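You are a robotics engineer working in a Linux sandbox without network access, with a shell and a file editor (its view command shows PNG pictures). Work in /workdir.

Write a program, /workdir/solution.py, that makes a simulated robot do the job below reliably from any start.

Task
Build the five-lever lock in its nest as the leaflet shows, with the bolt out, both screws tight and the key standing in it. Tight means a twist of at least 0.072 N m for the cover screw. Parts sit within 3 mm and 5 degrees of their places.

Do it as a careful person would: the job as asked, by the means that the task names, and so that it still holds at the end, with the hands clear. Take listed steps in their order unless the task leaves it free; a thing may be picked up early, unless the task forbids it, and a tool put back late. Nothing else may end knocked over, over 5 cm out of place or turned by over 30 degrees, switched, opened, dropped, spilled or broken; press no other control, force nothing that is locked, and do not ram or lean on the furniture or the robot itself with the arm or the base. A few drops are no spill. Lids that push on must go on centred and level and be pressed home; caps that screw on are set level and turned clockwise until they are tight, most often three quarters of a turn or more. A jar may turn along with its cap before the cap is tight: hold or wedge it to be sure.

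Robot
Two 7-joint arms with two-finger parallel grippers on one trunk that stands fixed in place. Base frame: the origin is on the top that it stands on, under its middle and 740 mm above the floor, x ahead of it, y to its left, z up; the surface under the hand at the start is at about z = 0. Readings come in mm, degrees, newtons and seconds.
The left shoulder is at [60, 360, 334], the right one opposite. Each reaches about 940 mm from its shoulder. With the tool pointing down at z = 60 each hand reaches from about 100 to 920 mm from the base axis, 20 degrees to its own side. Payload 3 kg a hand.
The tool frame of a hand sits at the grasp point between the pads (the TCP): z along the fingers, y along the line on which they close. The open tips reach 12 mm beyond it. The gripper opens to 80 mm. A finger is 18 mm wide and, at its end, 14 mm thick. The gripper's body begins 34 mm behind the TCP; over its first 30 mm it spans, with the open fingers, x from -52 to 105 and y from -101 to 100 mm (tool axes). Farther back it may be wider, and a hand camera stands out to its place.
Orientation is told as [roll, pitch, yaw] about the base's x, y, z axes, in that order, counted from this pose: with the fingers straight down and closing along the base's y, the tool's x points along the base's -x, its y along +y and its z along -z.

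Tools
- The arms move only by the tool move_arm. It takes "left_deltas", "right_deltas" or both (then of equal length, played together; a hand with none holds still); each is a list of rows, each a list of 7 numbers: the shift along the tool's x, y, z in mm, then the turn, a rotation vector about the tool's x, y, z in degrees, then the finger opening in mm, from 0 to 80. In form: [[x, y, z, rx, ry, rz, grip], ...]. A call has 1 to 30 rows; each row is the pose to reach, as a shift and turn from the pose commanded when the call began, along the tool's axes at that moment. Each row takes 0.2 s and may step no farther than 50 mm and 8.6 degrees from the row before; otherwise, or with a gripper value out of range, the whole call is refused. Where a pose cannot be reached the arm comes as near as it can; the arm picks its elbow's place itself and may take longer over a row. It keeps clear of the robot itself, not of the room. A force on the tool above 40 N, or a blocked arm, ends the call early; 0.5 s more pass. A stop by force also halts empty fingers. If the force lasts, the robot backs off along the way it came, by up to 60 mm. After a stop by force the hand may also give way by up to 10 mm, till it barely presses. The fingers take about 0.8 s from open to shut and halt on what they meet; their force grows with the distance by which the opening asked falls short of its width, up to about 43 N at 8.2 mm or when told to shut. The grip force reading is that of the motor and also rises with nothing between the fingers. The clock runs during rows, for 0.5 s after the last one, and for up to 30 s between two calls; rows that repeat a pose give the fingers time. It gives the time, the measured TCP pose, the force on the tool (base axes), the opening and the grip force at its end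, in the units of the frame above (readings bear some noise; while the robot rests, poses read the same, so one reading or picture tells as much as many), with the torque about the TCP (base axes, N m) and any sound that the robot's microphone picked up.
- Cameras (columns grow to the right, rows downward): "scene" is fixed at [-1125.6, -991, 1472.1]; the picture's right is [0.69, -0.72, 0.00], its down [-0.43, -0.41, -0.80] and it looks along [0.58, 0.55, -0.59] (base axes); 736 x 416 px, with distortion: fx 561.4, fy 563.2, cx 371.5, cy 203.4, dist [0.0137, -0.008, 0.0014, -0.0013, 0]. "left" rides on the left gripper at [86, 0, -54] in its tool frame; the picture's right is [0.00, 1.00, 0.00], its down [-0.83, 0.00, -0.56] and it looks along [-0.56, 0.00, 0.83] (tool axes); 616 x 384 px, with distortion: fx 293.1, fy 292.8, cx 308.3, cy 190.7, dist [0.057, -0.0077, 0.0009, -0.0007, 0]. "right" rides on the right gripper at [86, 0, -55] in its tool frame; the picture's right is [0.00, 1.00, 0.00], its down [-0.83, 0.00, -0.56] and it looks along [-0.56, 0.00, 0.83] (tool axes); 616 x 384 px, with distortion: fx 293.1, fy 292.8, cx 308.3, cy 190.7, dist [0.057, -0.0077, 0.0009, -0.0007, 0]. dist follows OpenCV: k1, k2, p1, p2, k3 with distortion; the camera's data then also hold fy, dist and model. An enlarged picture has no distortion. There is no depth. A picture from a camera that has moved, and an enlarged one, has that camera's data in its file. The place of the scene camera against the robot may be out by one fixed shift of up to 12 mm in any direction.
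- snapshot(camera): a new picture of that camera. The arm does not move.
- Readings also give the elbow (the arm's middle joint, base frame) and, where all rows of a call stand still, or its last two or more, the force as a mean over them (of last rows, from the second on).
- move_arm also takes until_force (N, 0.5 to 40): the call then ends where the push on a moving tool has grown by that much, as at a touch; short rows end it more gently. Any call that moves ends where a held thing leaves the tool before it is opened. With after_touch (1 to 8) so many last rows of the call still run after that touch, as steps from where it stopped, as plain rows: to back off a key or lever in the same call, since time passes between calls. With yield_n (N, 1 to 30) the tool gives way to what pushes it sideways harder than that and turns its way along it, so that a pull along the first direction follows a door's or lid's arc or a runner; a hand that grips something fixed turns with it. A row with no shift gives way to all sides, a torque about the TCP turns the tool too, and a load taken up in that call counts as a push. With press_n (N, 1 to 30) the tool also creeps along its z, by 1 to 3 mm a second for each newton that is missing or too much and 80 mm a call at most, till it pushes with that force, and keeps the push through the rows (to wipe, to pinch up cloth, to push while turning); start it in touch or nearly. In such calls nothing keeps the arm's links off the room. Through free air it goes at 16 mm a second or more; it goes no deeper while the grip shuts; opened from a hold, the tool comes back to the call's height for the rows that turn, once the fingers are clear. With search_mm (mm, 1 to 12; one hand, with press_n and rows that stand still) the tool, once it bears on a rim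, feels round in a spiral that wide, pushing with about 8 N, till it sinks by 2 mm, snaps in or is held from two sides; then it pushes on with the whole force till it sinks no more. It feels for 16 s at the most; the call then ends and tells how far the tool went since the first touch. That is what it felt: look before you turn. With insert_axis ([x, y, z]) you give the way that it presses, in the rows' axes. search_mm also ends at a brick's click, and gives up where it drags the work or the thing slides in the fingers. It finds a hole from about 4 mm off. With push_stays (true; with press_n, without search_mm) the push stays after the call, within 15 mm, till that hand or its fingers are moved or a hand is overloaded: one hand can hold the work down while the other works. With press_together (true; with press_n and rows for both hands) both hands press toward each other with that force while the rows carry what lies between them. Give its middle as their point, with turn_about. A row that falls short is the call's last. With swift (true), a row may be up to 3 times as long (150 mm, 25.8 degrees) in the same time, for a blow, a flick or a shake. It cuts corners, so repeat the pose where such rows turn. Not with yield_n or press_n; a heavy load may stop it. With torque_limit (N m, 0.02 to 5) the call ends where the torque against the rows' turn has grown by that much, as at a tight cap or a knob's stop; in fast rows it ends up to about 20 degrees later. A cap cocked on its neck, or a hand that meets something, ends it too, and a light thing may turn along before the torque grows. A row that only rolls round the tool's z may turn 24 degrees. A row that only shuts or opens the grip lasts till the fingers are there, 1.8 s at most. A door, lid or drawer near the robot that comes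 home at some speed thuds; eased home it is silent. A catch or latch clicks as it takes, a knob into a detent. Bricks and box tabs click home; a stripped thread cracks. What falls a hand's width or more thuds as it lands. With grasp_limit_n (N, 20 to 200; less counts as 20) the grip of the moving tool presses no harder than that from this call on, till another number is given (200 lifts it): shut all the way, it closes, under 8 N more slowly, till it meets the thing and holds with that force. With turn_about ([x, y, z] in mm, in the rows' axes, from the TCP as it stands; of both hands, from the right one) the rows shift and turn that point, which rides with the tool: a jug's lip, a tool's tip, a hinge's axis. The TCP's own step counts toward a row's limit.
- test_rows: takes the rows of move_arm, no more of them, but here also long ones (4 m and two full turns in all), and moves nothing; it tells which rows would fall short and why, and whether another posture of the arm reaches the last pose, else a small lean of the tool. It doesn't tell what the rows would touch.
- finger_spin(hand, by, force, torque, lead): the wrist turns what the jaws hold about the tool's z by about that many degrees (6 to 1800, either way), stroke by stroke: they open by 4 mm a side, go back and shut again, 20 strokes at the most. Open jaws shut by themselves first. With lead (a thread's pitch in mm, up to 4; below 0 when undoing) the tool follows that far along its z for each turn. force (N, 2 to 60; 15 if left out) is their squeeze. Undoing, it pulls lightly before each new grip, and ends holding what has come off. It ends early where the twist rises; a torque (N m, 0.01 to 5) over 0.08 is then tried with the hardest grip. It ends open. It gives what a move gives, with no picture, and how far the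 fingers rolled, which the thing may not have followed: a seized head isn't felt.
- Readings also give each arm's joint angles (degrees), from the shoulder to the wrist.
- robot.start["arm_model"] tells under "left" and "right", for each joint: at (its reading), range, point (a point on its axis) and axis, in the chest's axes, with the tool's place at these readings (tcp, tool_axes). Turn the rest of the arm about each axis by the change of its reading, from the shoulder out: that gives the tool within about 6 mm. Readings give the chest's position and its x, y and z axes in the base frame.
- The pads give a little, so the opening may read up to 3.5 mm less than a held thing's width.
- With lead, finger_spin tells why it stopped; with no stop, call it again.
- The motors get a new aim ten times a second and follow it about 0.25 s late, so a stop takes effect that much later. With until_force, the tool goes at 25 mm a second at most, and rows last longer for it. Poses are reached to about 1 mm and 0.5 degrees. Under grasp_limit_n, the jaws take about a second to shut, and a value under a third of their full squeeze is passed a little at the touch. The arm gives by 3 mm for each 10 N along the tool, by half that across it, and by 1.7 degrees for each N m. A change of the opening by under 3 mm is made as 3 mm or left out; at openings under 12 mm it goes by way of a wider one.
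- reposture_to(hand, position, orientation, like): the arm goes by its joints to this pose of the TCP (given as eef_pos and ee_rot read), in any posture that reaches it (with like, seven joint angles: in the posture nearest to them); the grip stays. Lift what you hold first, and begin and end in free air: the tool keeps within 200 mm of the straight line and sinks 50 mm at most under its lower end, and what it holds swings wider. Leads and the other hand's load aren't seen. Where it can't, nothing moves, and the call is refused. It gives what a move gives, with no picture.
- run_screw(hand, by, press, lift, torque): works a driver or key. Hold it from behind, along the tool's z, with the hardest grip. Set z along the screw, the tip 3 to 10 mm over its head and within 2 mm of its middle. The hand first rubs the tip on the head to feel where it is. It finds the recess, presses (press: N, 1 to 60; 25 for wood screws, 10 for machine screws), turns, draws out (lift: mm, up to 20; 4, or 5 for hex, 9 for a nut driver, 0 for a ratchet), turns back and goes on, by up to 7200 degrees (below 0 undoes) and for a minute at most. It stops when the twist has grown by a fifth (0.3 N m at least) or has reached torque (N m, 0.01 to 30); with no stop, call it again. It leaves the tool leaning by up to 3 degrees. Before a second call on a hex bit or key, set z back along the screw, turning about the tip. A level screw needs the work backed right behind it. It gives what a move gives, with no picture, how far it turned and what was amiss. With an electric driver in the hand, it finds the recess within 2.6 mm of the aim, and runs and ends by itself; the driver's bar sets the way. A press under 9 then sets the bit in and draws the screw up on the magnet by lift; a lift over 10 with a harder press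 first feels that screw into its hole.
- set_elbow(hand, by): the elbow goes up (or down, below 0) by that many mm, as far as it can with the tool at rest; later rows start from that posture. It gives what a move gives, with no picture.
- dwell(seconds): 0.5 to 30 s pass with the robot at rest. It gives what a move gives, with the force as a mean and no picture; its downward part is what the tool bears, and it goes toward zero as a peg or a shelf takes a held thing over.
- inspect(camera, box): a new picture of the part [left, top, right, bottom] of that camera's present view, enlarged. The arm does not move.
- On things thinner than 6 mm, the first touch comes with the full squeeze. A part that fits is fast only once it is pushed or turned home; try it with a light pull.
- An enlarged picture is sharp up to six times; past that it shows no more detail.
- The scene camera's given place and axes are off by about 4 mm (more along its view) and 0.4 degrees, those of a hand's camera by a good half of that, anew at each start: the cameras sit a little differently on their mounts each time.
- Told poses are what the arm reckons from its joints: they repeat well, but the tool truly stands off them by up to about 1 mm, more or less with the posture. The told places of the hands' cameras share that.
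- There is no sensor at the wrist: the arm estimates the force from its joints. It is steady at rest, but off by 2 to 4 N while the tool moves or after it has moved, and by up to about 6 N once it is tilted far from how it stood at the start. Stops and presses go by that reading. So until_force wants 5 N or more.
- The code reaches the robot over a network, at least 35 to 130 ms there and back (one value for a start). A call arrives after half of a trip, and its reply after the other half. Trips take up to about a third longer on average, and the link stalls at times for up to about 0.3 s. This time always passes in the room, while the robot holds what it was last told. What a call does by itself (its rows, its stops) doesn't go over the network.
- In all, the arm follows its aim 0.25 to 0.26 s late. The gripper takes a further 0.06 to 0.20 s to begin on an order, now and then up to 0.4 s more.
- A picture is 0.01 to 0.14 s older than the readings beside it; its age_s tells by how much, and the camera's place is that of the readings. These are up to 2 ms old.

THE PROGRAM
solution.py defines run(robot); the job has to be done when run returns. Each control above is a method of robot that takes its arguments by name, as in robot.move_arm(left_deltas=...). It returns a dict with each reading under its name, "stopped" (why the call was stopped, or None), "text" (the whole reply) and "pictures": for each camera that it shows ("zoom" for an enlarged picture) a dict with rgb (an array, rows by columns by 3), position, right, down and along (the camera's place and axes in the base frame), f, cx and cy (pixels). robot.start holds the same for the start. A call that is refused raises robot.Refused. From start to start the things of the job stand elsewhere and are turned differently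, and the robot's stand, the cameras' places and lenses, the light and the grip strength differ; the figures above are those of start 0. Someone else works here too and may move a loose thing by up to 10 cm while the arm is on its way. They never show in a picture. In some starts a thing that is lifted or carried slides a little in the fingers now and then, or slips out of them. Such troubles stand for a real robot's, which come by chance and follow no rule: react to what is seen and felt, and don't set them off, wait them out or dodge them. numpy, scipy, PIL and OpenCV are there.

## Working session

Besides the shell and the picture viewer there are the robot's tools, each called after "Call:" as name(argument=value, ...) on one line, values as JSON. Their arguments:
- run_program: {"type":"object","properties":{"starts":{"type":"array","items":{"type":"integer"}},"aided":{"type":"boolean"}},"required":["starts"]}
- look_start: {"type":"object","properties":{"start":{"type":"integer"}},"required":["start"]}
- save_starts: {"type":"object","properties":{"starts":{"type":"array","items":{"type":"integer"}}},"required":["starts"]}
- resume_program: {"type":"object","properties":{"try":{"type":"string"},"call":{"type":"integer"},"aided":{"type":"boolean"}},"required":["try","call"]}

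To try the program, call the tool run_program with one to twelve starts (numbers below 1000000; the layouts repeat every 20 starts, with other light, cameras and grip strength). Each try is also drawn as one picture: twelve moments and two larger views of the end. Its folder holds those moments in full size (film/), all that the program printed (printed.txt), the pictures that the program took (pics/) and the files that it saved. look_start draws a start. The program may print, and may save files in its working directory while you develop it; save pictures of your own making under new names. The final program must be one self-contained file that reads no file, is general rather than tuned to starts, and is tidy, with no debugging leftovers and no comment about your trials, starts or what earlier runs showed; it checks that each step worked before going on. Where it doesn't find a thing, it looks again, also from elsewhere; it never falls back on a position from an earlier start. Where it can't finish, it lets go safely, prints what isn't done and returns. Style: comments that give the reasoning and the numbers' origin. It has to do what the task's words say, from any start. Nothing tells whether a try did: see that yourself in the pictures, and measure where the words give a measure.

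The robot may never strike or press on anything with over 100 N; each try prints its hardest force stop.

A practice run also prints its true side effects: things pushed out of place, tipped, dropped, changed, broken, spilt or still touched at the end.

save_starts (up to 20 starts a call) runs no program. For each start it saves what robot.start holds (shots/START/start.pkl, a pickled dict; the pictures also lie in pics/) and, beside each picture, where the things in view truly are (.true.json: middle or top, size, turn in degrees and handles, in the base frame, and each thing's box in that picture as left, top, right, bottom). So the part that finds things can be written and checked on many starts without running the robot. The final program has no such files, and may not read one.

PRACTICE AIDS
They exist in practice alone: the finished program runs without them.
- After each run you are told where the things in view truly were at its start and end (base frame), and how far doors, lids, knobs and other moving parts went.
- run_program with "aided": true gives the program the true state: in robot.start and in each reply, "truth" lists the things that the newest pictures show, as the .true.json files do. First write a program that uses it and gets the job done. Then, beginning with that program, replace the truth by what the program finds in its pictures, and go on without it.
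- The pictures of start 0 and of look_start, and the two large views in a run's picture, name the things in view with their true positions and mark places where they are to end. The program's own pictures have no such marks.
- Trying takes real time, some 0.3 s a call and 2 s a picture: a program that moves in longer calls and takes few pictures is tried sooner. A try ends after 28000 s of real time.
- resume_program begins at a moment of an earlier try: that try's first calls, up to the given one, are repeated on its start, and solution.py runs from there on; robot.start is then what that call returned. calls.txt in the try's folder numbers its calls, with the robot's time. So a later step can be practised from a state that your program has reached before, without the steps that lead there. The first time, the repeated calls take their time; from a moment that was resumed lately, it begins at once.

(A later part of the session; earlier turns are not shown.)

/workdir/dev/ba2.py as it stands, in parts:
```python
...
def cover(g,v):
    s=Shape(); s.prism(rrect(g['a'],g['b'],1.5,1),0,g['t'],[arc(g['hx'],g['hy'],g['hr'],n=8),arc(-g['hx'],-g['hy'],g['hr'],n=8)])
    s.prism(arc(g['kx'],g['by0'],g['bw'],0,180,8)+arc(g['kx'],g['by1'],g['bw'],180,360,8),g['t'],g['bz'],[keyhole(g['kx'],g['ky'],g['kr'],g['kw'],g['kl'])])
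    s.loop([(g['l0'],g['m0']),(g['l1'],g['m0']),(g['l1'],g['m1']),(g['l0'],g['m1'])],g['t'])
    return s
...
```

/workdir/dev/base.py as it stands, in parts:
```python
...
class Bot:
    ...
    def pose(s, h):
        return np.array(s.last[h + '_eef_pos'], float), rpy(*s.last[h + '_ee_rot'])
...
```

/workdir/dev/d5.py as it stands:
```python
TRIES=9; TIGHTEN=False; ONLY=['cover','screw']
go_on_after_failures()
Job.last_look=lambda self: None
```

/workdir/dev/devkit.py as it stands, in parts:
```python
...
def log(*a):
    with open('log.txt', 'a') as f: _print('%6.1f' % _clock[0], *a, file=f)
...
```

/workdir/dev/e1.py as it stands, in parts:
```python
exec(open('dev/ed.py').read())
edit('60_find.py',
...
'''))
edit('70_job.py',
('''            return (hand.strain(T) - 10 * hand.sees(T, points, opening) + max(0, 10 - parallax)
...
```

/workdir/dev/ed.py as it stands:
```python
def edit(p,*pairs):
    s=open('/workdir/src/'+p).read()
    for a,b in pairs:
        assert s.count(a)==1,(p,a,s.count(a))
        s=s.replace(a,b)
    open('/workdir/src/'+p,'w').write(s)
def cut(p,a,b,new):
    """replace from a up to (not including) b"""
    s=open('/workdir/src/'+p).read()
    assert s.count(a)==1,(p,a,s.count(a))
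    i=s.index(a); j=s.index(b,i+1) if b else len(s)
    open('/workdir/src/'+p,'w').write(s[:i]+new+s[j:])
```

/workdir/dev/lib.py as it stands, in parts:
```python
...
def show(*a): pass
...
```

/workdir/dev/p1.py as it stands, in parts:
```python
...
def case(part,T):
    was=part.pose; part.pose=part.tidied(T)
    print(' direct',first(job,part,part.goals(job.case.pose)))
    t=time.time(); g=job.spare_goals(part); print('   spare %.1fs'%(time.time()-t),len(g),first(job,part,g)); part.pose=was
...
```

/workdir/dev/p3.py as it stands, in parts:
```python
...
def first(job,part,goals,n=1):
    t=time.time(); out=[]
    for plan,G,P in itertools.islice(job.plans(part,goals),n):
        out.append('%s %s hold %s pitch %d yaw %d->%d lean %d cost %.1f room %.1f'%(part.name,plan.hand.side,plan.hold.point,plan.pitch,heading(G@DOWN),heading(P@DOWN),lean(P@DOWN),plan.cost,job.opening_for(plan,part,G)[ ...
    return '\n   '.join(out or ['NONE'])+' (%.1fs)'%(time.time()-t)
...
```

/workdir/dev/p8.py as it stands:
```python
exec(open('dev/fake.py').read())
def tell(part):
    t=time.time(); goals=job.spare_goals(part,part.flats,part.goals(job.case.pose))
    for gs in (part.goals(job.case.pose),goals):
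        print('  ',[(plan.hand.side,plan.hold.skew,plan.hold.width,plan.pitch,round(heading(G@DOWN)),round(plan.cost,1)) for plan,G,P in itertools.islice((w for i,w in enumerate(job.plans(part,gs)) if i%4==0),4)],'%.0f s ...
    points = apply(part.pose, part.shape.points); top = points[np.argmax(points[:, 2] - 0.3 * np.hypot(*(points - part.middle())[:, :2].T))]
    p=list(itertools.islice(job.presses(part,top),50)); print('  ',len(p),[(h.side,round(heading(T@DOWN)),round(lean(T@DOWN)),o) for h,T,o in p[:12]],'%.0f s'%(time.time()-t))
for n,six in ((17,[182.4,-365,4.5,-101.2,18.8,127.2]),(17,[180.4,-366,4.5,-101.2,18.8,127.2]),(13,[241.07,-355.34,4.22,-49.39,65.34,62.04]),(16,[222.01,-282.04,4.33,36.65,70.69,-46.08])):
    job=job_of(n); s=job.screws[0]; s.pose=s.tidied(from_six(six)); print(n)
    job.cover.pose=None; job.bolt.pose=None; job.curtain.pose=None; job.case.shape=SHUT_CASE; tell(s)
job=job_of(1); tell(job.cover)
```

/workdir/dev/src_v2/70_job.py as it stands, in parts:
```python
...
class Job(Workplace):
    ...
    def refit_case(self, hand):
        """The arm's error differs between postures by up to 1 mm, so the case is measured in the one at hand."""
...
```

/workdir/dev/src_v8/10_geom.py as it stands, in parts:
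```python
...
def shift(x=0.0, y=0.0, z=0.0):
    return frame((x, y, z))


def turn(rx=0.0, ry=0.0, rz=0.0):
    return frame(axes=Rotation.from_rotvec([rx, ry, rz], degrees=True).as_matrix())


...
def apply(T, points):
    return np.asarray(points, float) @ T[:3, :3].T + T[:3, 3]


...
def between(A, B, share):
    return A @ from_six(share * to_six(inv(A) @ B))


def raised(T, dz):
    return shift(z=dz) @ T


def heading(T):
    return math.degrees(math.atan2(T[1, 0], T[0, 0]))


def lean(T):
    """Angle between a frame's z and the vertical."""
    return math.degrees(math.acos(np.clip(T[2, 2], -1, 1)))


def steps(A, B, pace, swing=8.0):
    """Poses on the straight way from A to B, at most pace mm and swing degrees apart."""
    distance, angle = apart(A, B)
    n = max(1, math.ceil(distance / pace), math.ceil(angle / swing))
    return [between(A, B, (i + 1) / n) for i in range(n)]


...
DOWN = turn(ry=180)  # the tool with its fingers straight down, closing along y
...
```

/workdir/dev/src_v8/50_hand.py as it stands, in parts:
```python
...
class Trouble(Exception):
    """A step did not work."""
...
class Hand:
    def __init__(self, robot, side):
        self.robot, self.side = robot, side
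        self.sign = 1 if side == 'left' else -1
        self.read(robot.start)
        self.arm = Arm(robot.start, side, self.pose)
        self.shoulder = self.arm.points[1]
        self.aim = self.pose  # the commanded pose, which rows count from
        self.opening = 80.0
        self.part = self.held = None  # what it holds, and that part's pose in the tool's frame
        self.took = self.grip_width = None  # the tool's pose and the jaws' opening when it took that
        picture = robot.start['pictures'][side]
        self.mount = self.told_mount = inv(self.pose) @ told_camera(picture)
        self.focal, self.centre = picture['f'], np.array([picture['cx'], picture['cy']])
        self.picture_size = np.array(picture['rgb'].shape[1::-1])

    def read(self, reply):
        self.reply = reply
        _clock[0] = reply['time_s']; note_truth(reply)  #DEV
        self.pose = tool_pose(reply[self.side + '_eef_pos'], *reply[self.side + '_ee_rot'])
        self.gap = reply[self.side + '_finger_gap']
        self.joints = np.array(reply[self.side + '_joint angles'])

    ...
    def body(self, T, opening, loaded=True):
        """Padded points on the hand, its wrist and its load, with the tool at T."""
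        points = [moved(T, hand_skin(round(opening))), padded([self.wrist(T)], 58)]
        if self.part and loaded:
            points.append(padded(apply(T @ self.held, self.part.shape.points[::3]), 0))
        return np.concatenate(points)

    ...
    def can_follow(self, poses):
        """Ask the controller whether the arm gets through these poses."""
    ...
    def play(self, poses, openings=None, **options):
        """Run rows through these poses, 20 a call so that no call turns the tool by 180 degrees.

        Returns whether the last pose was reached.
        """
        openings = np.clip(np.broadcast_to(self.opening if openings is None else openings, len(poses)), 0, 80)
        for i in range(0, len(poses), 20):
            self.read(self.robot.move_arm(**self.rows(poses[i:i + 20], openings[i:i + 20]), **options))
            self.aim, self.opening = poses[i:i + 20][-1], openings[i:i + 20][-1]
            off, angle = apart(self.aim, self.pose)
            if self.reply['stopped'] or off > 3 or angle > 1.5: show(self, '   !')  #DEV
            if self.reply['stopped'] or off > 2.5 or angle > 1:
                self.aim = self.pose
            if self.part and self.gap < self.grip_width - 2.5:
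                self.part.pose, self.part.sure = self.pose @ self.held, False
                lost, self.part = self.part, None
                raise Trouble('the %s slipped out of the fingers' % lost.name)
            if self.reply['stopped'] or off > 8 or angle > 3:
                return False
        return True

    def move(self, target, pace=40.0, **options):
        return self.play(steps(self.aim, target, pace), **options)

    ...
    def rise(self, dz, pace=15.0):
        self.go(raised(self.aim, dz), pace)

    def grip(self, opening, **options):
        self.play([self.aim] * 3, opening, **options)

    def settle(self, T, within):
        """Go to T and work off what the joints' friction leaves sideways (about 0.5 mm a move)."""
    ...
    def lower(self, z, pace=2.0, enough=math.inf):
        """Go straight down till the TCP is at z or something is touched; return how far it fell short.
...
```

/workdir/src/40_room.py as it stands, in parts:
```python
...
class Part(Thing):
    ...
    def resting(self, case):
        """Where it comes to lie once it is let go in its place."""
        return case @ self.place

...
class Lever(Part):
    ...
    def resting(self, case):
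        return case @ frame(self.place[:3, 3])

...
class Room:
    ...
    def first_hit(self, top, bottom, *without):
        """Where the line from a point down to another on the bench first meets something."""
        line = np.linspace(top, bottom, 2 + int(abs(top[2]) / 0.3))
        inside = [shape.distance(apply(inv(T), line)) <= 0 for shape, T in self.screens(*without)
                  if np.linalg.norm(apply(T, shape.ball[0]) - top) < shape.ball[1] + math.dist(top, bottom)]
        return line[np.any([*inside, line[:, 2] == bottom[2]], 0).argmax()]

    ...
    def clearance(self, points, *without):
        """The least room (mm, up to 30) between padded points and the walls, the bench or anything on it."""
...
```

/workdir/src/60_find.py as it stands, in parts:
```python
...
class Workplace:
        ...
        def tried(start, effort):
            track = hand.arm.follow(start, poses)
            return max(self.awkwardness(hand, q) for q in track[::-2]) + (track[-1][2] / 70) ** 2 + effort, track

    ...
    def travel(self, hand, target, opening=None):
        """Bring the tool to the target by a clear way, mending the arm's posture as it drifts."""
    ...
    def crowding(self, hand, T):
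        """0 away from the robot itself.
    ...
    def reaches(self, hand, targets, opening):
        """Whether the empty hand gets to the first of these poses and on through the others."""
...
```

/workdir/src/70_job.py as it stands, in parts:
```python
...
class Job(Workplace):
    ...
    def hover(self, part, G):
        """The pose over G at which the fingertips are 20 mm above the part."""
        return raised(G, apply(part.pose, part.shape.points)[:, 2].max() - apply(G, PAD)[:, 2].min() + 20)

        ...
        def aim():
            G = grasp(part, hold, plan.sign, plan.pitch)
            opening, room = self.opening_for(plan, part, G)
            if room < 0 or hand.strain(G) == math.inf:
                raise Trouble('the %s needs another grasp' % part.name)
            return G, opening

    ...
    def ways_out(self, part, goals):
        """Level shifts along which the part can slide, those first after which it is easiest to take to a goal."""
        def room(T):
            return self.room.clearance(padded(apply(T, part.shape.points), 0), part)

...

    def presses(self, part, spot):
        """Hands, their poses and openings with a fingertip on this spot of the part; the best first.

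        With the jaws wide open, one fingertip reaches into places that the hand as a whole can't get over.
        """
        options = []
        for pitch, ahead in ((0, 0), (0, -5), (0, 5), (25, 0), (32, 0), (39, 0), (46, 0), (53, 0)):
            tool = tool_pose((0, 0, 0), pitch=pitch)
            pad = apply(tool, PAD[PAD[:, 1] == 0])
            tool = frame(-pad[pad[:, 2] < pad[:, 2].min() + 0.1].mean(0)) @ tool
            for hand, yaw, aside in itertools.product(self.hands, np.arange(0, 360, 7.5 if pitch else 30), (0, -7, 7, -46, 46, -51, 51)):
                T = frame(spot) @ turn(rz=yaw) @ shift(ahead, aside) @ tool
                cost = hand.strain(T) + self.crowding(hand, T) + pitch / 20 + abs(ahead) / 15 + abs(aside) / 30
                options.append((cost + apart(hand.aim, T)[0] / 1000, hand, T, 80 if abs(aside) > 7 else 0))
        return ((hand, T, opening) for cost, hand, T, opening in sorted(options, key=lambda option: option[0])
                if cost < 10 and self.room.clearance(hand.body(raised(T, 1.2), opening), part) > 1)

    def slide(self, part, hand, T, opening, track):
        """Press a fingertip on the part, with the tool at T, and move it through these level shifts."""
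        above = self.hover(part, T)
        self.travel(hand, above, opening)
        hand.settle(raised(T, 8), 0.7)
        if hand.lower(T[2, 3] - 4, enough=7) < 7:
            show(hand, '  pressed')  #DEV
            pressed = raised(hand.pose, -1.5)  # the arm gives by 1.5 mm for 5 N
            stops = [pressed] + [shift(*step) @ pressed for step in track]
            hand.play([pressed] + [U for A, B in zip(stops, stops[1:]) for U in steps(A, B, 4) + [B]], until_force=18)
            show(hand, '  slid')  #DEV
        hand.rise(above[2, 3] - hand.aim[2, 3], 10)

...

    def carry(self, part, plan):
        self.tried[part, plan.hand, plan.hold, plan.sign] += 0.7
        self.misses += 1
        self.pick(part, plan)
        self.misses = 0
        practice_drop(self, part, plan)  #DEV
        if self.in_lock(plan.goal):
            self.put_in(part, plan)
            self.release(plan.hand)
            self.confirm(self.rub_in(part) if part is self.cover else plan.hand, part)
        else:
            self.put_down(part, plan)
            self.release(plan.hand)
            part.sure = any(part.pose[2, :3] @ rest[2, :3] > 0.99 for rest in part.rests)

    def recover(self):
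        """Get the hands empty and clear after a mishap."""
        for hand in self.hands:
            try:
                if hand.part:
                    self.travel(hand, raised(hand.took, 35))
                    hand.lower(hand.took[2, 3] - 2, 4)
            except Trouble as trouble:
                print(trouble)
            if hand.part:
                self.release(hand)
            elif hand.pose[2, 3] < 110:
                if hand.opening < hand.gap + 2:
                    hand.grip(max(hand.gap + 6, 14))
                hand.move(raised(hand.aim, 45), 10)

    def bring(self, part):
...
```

```bash
cd /workdir; python3 dev/mont.py dev/m.png 2 runs/061_start177/021_round_screw_2.jpg runs/061_start177/007_panorama.jpg runs/061_start177/027_round_screw_2.jpg runs/061_start177/034_screw_2.jpg; grep -n "def screw_shape" -A22 src/20_shapes.py; grep -n "def block_shape" -A14 src/20_shapes.py; cat src/10_geom.py
```

```text
286:def screw_shape(shank=True):
287-    """An M5 x 12 pan head screw; origin under the head, z from the tip toward the head."""
288-    s = Shape(0.5)
289-    if shank:
290-        s.lathe([(1.75, -12), (2.45, -10.8), (2.45, 0)], [0])
291-    s.lathe([(4.6, 0), (4.6, 3.0), (3.4, 4.2)], [0, 1, 2])
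292-    return s
293-
294-
295-def key_shape():
296-    """Origin at the tip, z up the shaft, the bit toward -y as in the keyhole."""
297-    s = Shape(0.7)
298-    s.lathe([(1.9, 0), (2.9, 1.5), (2.9, 52.3)], [0, 1])
299-    s.pose = turn(ry=-90)  # from here on, x runs up the shaft
300-    cuts = [(3.9 + 2.32 * (i + end), -depth) for i, depth in enumerate((9.7, 7.3, 8.9, 10.5, 8.1)) for end in (0, 1)]
301-    s.prism([(3.9, -2), *cuts, (15.5, -2)], -1.3, 1.3)
302-    s.prism(arc(63.1, 0, 13), -2, 2, [arc(65.1, 0, 6.5)])
303-    return s
304-
305-
306-def driver_shape():
307-    """Origin at the tip, z toward the handle's end."""
308-    s = Shape(1.5)
200:def block_shape():
201-    s = Shape(1.5)
202-    s.prism(box(-57, 57, -18.5, 18.5), 0, 3.5, foot=False)
203-    s.prism(box(-42, 42, -18.5, 18.5), 3.5, 27, foot=False)
204-    for x in (-4, -30):
205-        s.loop(arc(x, 2, 2.5, n=8), 27)
206-    s.fix(corners(50.5, 11.7), 3.5)
207-    return s
208-
209-
210-def leaflet_shape():
211-    """An A3 sheet that leans back toward +x on a folded foot."""
212-    s = Shape(6.0)
213-    sheet = [(-96, -210, 0), (-96, 210, 0), (47, 210, 265), (47, -210, 265)]
214-    for a, b in zip(sheet, sheet[1:] + sheet[:1]):
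import collections
import contextlib
import copy
import dataclasses
import functools
import heapq
import itertools
import math

import cv2
import numpy as np
from scipy.ndimage import gaussian_filter1d
from scipy.spatial.transform import Rotation


# ----------------------------------------------------------------------------------------------
# Poses: 4 x 4 matrices in mm; angles in degrees
# ----------------------------------------------------------------------------------------------

def frame(place=(0, 0, 0), axes=None):
    T = np.eye(4)
    T[:3, 3] = place
    if axes is not None:
        T[:3, :3] = axes
    return T


def shift(x=0.0, y=0.0, z=0.0):
    return frame((x, y, z))


def turn(rx=0.0, ry=0.0, rz=0.0):
    return frame(axes=Rotation.from_rotvec([rx, ry, rz], degrees=True).as_matrix())


def inv(T):
    return frame(-T[:3, :3].T @ T[:3, 3], T[:3, :3].T)


def apply(T, points):
    return np.asarray(points, float) @ T[:3, :3].T + T[:3, 3]


def to_six(T):
    return np.r_[T[:3, 3], Rotation.from_matrix(T[:3, :3]).as_rotvec(degrees=True)]


def from_six(v):
    return shift(*v[:3]) @ turn(*v[3:])


def apart(A, B):
    """Distance (mm) and angle (degrees) between two poses."""
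    v = to_six(inv(A) @ B)
    return np.linalg.norm(v[:3]), np.linalg.norm(v[3:])


def between(A, B, share):
    return A @ from_six(share * to_six(inv(A) @ B))


def raised(T, dz):
    return shift(z=dz) @ T


def heading(T):
    return math.degrees(math.atan2(T[1, 0], T[0, 0]))


def lean(T):
    """Angle between a frame's z and the vertical."""
    return math.degrees(math.acos(np.clip(T[2, 2], -1, 1)))


def steps(A, B, pace, swing=8.0):
    """Poses on the straight way from A to B, at most pace mm and swing degrees apart."""
    distance, angle = apart(A, B)
    n = max(1, math.ceil(distance / pace), math.ceil(angle / swing))
    return [between(A, B, (i + 1) / n) for i in range(n)]


X, Y, Z = np.eye(3)
DOWN = turn(ry=180)  # the tool with its fingers straight down, closing along y


def tool_pose(place, roll=0.0, pitch=0.0, yaw=0.0):
    return frame(place) @ turn(rz=yaw) @ turn(ry=pitch) @ turn(rx=roll) @ DOWN
```

View /workdir/dev/m.png

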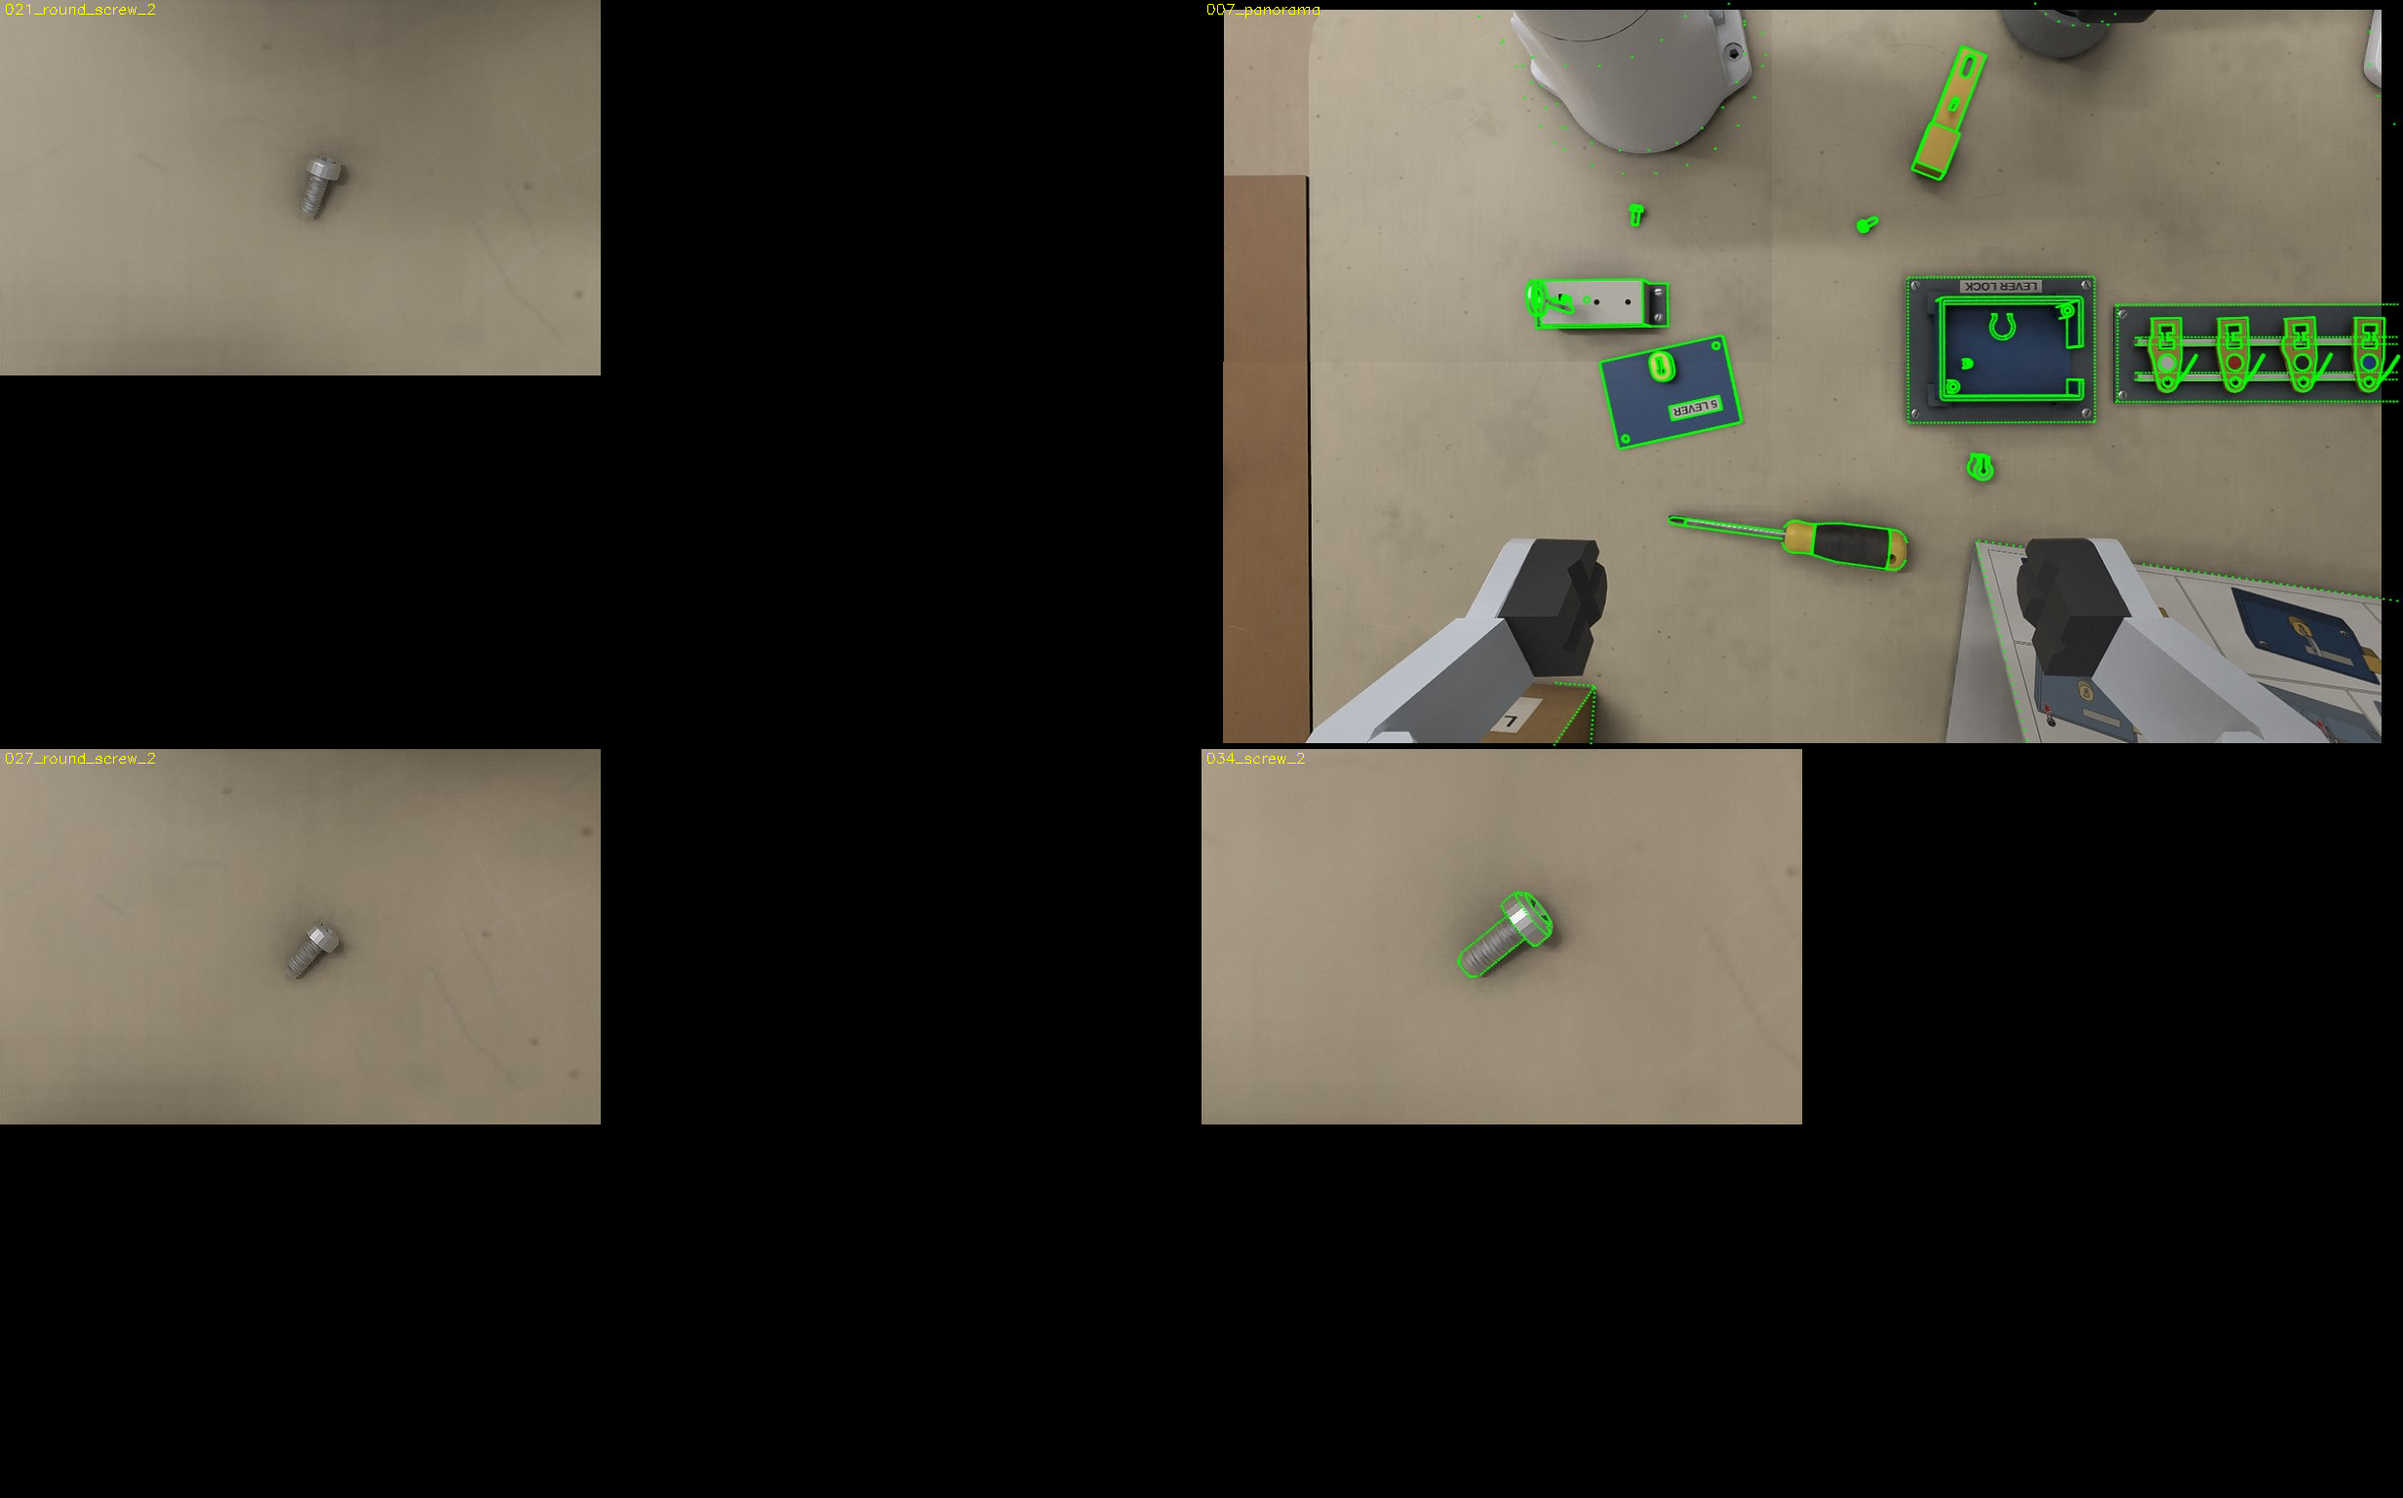

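```bash
cd /workdir; for r in 061_start177 061_start161; do grep -n -E "pressed|slid |! .*force|placed cover|seat" runs/$r/log.txt | head -8 | cut -c1-420; echo; done; ls runs | tail -12; grep -l "pressed" runs/06*/log.txt runs/059*/log.txt
```

```text
32:  50.4    012_cover_held q 0.97 [302.89 -52.33  37.98  -2.92   3.16 -89.54] change [-0.35 -0.09  0.13 -0.28  3.53 -0.04] slid q 0.97 [-0.36 -0.09  0.2  -0.3   3.52 -0.05]
34:  54.8   seat off [ 0.28 -0.09 -0.32]
35:  63.9    ! right [317.4 -52.3  44.6] miss [ 0.01 -0.22  2.2 ] F [0.6, 1.7, 1.9] gap 0.0 25.4 q [ 37  16  10 154 -15  10  61] ["stopped in row 8 (right hand): the force on the tool changed by as much as was asked; the commanded pose now lies on the row's line, as far along as the tool go"]
36:  63.9   pressed right [317.4 -52.3  44.6] miss [0. 0. 0.] F [0.6, 1.7, 1.9] gap 0.0 25.4 q [ 37  16  10 154 -15  10  61] ["stopped in row 8 (right hand): the force on the tool changed by as much as was asked; the commanded pose now lies on the row's line, as far along as the tool go"]
37:  67.8    ! right [315.6 -54.   44.5] miss [-1.8 -1.7  1.4] F [0.7, 1.7, 1.2] gap 0.2 0.2 q [ 37  16  10 154 -15  10  61] ['stopped in row 17 (right hand): the force on the tool passed its limit at 40 N (the readings are from after the stop); the commanded pose is now the measured on']
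38:  67.8   slid right [315.6 -54.   44.5] miss [0. 0. 0.] F [0.7, 1.7, 1.2] gap 0.2 0.2 q [ 37  16  10 154 -15  10  61] ['stopped in row 17 (right hand): the force on the tool passed its limit at 40 N (the readings are from after the stop); the commanded pose is now the measured on']
41:  71.2   placed cover off [ 0.13  0.49  0.04  0.31  0.12 -0.01]
51: 109.1    019_screw_1_held q 0.64 [333.96 -98.57  50.34   1.26   5.32 -29.78] change [-1.07 -0.01  0.03 -0.02  5.23 -0.13] slid q 0.64 [-1.07 -0.01  0.03 -0.02  5.23 -0.13]

53:  64.2    012_cover_held q 0.93 [309.01 -89.66   6.19  -0.58  -0.26  -0.15] change [ 0.09 -0.02  0.03  0.58 -0.09  0.1 ] slid q 0.94 [ 0.09 -0.07 -0.06  0.33 -0.39  0.13]
54:  67.2    ! right [ 313.  -112.4   18.9] miss [-0.28  0.66  2.58] F [-0.6, 2.5, 0.8] gap 24.6 19.8 q [ 31  26   4 139  26  52  12] ["stopped in row 6 (right hand): the force on the tool changed by as much as was asked; the commanded pose now lies on the row's line, as far along as the tool go"]
60:  96.1    017_cover_held q 0.94 [303.76  97.51  41.03   0.19  -0.33 -89.95] change [-0.38 -0.    0.15  0.15 -0.29 -0.18] slid q 0.94 [-0.4  -0.01  0.26  0.12 -0.31 -0.2 ]
65: 102.2   seat off [-0.18 -0.39 -0.54]
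66: 111.3    ! right [317.9  97.6  44.9] miss [ 0.1  -0.12  3.  ] F [0.2, 0.3, 1.7] gap 0.0 15.5 q [ 57  27   3 131  -2  22  62] ["stopped in row 8 (right hand): the force on the tool changed by as much as was asked; the commanded pose now lies on the row's line, as far along as the tool go"]
67: 111.3   pressed right [317.9  97.6  44.9] miss [0. 0. 0.] F [0.2, 0.3, 1.7] gap 0.0 15.5 q [ 57  27   3 131  -2  22  62] ["stopped in row 8 (right hand): the force on the tool changed by as much as was asked; the commanded pose now lies on the row's line, as far along as the tool go"]
68: 115.2    ! right [315.1  95.3  44.8] miss [-2.8 -2.3  1.4] F [-0.1, -0.3, 4.8] gap 0.0 15.8 q [ 58  27   3 132  -2  21  62] ["stopped in row 16 (right hand): the force on the tool changed by as much as was asked; the commanded pose now lies on the row's line, as far along as the tool g"]
69: 115.2   slid right [315.1  95.3  44.8] miss [0. 0. 0.] F [-0.1, -0.3, 4.8] gap 0.0 15.8 q [ 58  27   3 132  -2  21  62] ["stopped in row 16 (right hand): the force on the tool changed by as much as was asked; the commanded pose now lies on the row's line, as far along as the tool g"]

057_start4
057_start7
058_start161
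058_start166
058_start168
058_start173
058_start177
058_start179
059_start17
060_start17
061_start161
061_start177
runs/061_start161/log.txt
runs/061_start177/log.txt
```

```bash
cd /workdir; grep -n "def cover_shape" -A22 src/20_shapes.py; python3 dev/mont.py dev/m.png 2 runs/061_start177/014_cover.jpg runs/061_start177/009_cover_stereo.jpg; grep -h -E "placed cover|cover does not" runs/05[4-8]*/log.txt | cut -c1-120
```

```text
271:def cover_shape(s):
272-    """Add the cover to the shape s."""
273-    x, y = KEYHOLE
274-    s.prism(box(-54.55, 54.55, -38.6, 38.6, 1.5), 0, 2.4, [arc(*b, 3.0, n=8) for b in BOSSES], plain=True)
275-    s.prism(arc(x, y, 8.4, 0, 180, 8) + arc(x, y - 8.1, 8.4, 180, 360, 8), 2.4, 14.3, [keyhole(x, y, 3.42, 2.05, 11.7)])
276-    s.prism(box(-40.2, 4.0, 11.95, 24.1), 2.3, 2.4, foot=False)  # the label
277-    return s
278-
279-
280-def shut_case_shape():
281-    s = case_shape()
282-    s.pose = shift(z=BOSS_TOP)
283-    return cover_shape(s)
284-
285-
286-def screw_shape(shank=True):
287-    """An M5 x 12 pan head screw; origin under the head, z from the tip toward the head."""
288-    s = Shape(0.5)
289-    if shank:
290-        s.lathe([(1.75, -12), (2.45, -10.8), (2.45, 0)], [0])
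291-    s.lathe([(4.6, 0), (4.6, 3.0), (3.4, 4.2)], [0, 1, 2])
292-    return s
293-
 125.7   placed cover off [-0.23 -0.22 -0.2   0.85 -0.12  0.04]
  67.4   placed cover off [-0.25 -0.01 -0.24 -0.04 -0.07  0.02]
 309.2   placed cover off [ 0.15  0.61 -0.24 -0.06  0.13 -0.03]
 344.8   placed cover off [-0.05  0.06  0.13  0.   -0.09  0.01]
 351.9   placed cover off [ 0.32  0.33 -0.24  0.06 -0.01  0.12]
 312.3   placed cover off [ 0.41  1.03  1.85  1.25  0.83 -0.26]
 312.3 >> the cover does not look seated
 359.2   placed cover off [-0.15 -0.17 -0.39  0.96 -0.13  0.03]
 318.6   placed cover off [-0.32 -0.22 -0.1   0.82  0.01  0.02]
 886.5   placed cover off [-0.73  0.49  1.19 -1.99  0.04 -0.19]
 361.8   placed cover off [0.63 0.88 1.73 1.49 0.5  0.41]
 361.8 >> the cover does not look seated
 336.8   placed cover off [-0.17  0.35 -0.33  0.06 -0.13  0.08]
 413.3   placed cover off [ 0.07 -0.36 -0.33  0.33  0.09  0.11]
 328.9   placed cover off [ 0.5   0.59 -0.4   0.99  0.9   0.08]
 331.6   placed cover off [-0.83 -0.35 -0.06  0.7  -0.01  0.1 ]
```

View /workdir/dev/m.png

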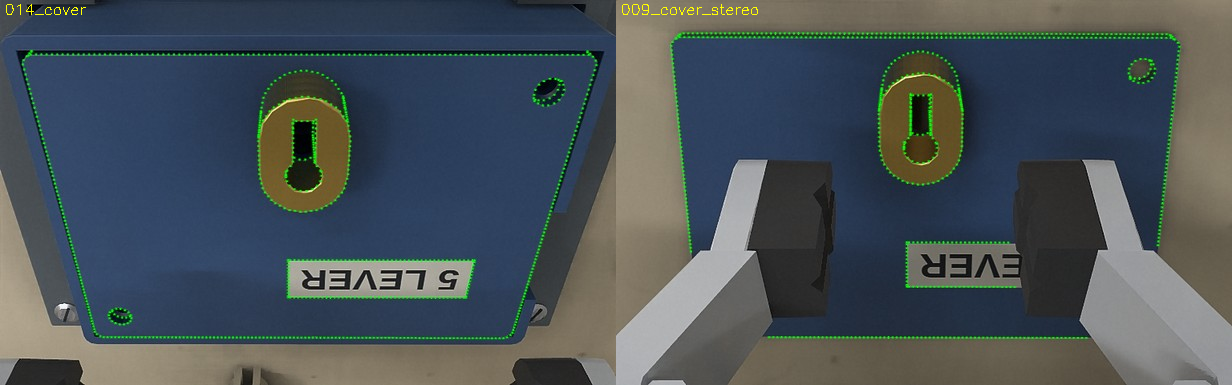

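```bash
cd /workdir; cp -r src dev/src_v9; cat dev/ed.py; cat > /tmp/e.py <<'EOF'
exec(open('dev/ed.py').read())
cut('70_job.py', '    def slide(self, part, hand, T, opening, track):', '    def carry(self, part, plan):', '''    def slide(self, part, hand, T, opening, track, press=1.5):
        """Touch down with the tool at T and move through these level shifts, so many mm deeper (1.5 make 5 N)."""
        above = self.hover(part, T)
        self.travel(hand, above, opening)
        hand.settle(raised(T, 12), 0.7)
        if hand.lower(T[2, 3] - 4, enough=7) < 7:
            show(hand, '  pressed')  #DEV
            stops = [shift(*step) @ raised(hand.pose, -press) for step in (0 * Z, *track)]
            hand.play(stops[:1] + [U for A, B in zip(stops, stops[1:]) for U in steps(A, B, 2) + [B]], until_force=14)
            show(hand, '  slid')  #DEV
        hand.rise(above[2, 3] - hand.aim[2, 3], 10)

    def drags(self, part, goals):
        """The ways to move a part with a fingertip that the controller agrees with, the best first.

        The finger presses on its top.  A screw tends to roll from under it, so that is pushed from behind
        where there is room, with the fingertip 1 mm above the bench.
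        """
        points, middle = apply(part.pose, part.shape.points), part.middle()
        top = points[np.argmax(points[:, 2] - 0.3 * np.hypot(*(points - middle)[:, :2].T))]

        @functools.lru_cache(maxsize=None)
        def poses(angle):
            if angle is None:
                return dict(enumerate(itertools.islice(self.presses(top, part), 50)))
            way = turn(rz=angle)[:3, 0]
            behind = np.r_[middle[:2], points[:, 2].min()] + (((points - middle) @ way).min() - 11) * way
            return dict(enumerate(itertools.islice(self.presses(behind), 50)))

        for angle, step in self.ways_out(part, goals):
            for side in (angle, None) if part in self.screws else (None,):
                for i, (hand, T, opening) in list(poses(side).items()):
                    end = shift(*(step if side is None else step + 5 * step / np.linalg.norm(step))) @ T
                    track = (raised(between(T, end, share), 1.2) for share in (1, 0.7, 0.4))
                    if all(self.room.clearance(hand.body(U, opening), part) > 1 and self.crowding(hand, U) < 10 for U in track):
                        if self.reaches(hand, [self.hover(part, T), T, end, raised(end, 120)], opening):
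                            yield angle, (hand, T, opening, [(end - T)[:3, 3]], 1.5 if side is None else -1)
                        del poses(side)[i]

    def drag(self, part, goals):
        """Move a part that can't be grasped where it lies to where it can."""
        self.misses, part.sure = 0, False
        angle, stroke = next(self.drags(part, goals), (None, None))
        if stroke is None:
            raise Trouble('no hand can grasp the %s' % part.name)
        log('  drag', part.name, stroke[0].side, stroke[3], 'from', stroke[1][:3, 3], 'yaw', round(heading(stroke[1] @ DOWN)), 'lean', round(lean(stroke[1] @ DOWN)), stroke[2], stroke[4])  #DEV
        self.tried[part, angle] += 1
        self.slide(part, *stroke)

    def rub_in(self, cover):
        """Slide the cover to and fro under the fingertips, beside its label, and return the hand that did it.

        It has only 0.4 mm of play, so one edge often stays up on the rim when it is let go; this drops it in.
        """
        for hand, T, opening in itertools.islice(self.presses(apply(cover.pose, (25, 10, 2.4)), cover), 10):
            if self.reaches(hand, [self.hover(cover, T), T], opening):
                star = [(x, y, 0) for x, y in ((4, 4), (-4, -4), (0, 0), (4, -4), (-4, 4), (0, 0))]
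                self.slide(cover, hand, T, opening, star @ self.case.pose[:3, :3].T)
                hand.grip(80)
                cover.pose = cover.resting(self.case.pose)
                self.refit_case(hand)
                return hand
        raise Trouble('no hand can press the cover home')

''')
edit('70_job.py', ('''    def presses(self, part, spot):
        """Hands, their poses and openings with a fingertip on this spot of the part; the best first.
''', '''    def presses(self, spot, part=None):
        """Hands, their poses and openings with a fingertip on this spot of the bench or of a part; the best first.
'''),
('''            elif hand.pose[2, 3] < 110:
                if hand.opening < hand.gap + 2:
                    hand.grip(max(hand.gap + 6, 14))
                hand.move(raised(hand.aim, 45), 10)
''', '''            elif hand.pose[2, 3] < 110 or hand.halted:
                if hand.opening < hand.gap + 2:
                    hand.grip(max(hand.gap + 6, 14))
                self.back_off(hand)

    def back_off(self, hand):
        """Lift a hand.  Close to the robot itself it may have to go outward for that."""
        for x, y in ((0, 0), (50, 0), (50, 50 * hand.sign), (100, 0)):
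            way = steps(hand.aim, shift(x, y, 45) @ hand.aim, 10)
            if (x == 0 or all(self.room.clearance(hand.body(T, hand.gap)) > 3 for T in way)) and hand.can_follow(way):
                hand.play(way)
                return
        hand.move(raised(hand.aim, 45), 10)
'''))
edit('50_hand.py', ('''        self.opening = 80.0
''', '''        self.opening = 80.0
        self.halted = False  # whether its last move fell short
'''), ('''            if self.reply['stopped'] or off > 8 or angle > 3:
                return False
''', '''            self.halted = bool(self.reply['stopped']) or off > 8 or angle > 3
            if self.halted:
                return False
'''))
EOF
python3 /tmp/e.py; sed -i 's/TRIES=9/TRIES=14/' dev/d5.py; dev/mk.sh dev/d5.py; sed -i 's/job.presses(part,top)/job.presses(top,part)/' dev/p8.py; grep -n "presses" src/70_job.py | cut -c1-120
```

```text
def edit(p,*pairs):
    s=open('/workdir/src/'+p).read()
    for a,b in pairs:
        assert s.count(a)==1,(p,a,s.count(a))
        s=s.replace(a,b)
    open('/workdir/src/'+p,'w').write(s)
def cut(p,a,b,new):
    """replace from a up to (not including) b"""
    s=open('/workdir/src/'+p).read()
    assert s.count(a)==1,(p,a,s.count(a))
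    i=s.index(a); j=s.index(b,i+1) if b else len(s)
    open('/workdir/src/'+p,'w').write(s[:i]+new+s[j:])
356:    def presses(self, spot, part=None):
388:        The finger presses on its top.  A screw tends to roll from under it, so that is pushed from behind
397:                return dict(enumerate(itertools.islice(self.presses(top, part), 50)))
400:            return dict(enumerate(itertools.islice(self.presses(behind), 50)))
427:        for hand, T, opening in itertools.islice(self.presses(apply(cover.pose, (25, 10, 2.4)), cover), 10):
```

```bash
cd /workdir; cat > /tmp/e.py <<'EOF'
exec(open('dev/ed.py').read())
edit('70_job.py', ('''            behind = np.r_[middle[:2], points[:, 2].min()] + (((points - middle) @ way).min() - 11) * way
            return dict(enumerate(itertools.islice(self.presses(behind), 50)))
''', '''            x, y, _ = middle + (((points - middle) @ way).min() - 11) * way
            behind = self.room.first_hit((x, y, max(points[:, 2].min(), 0) + 1), (x, y, 0))
            return dict(enumerate(itertools.islice(self.presses(behind), 50)))
'''))
EOF
python3 /tmp/e.py; dev/mk.sh dev/d5.py
```

```text
(no output)
```

Call:
run_program(starts=[177])

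```text
start 177: the program ran to its end; ended at 675 s after 400 calls; force stops 0; side effects: none; picture: runs/062_start177/film.png
truly, at the start (base frame, mm): deadbolt middle [98.0, -94.0, 9.0], turned 158.0 degrees; red-dot lever middle [310.0, 148.0, 13.0], turned 2.0 degrees; green-dot lever middle [310.0, 317.0, 13.0], turned -3.0 degrees; white-dot lever middle [310.0, 91.0, 13.0], turned 1.0 degrees; blue-dot lever middle [310.0, 263.0, 13.0], turned -1.0 degrees; black-dot lever middle [310.0, 204.0, 13.0], turned 3.0 degrees; keyhole curtain middle [404.0, -71.0, 9.0], turned -91.0 degrees; lock cover middle [339.0, -337.0, 7.0], turned -78.0 degrees; lever key middle [266.0, -423.0, 41.0], turned -90.0 degrees; cover screw middle [186.0, -366.0, 3.0], turned -72.0 degrees; cover screw middle [193.0, -165.0, 4.0], turned 119.0 degrees; leaflet middle [594.0, 120.0, 133.0], turned -98.0 degrees; yellow screwdriver middle [461.0, -238.0, 15.0], turned -97.0 degrees; stock carton middle [650.0, -490.0, 45.0], turned -95.0 degrees; lock case middle [303.0, -52.0, 20.0], turned -90.0 degrees
truly, at the end (base frame, mm): deadbolt middle [98.0, -94.0, 9.0], turned 158.0 degrees; red-dot lever middle [310.0, 148.0, 13.0], turned 2.0 degrees; green-dot lever middle [310.0, 317.0, 13.0], turned -3.0 degrees; white-dot lever middle [310.0, 91.0, 13.0], turned 1.0 degrees; blue-dot lever middle [310.0, 263.0, 13.0], turned -1.0 degrees; black-dot lever middle [310.0, 204.0, 13.0], turned 3.0 degrees; lock cover middle [304.0, -52.0, 37.0], turned -90.0 degrees; lever key middle [266.0, -423.0, 41.0], turned -90.0 degrees; cover screw middle [272.0, -5.0, 33.0], turned -107.0 degrees; lock case middle [303.0, -52.0, 20.0], turned -90.0 degrees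; leaflet middle [594.0, 120.0, 133.0], turned -98.0 degrees
the screw 2 is not where it was
the screw 2 is not where it was
the screw 2 is not where it was
```

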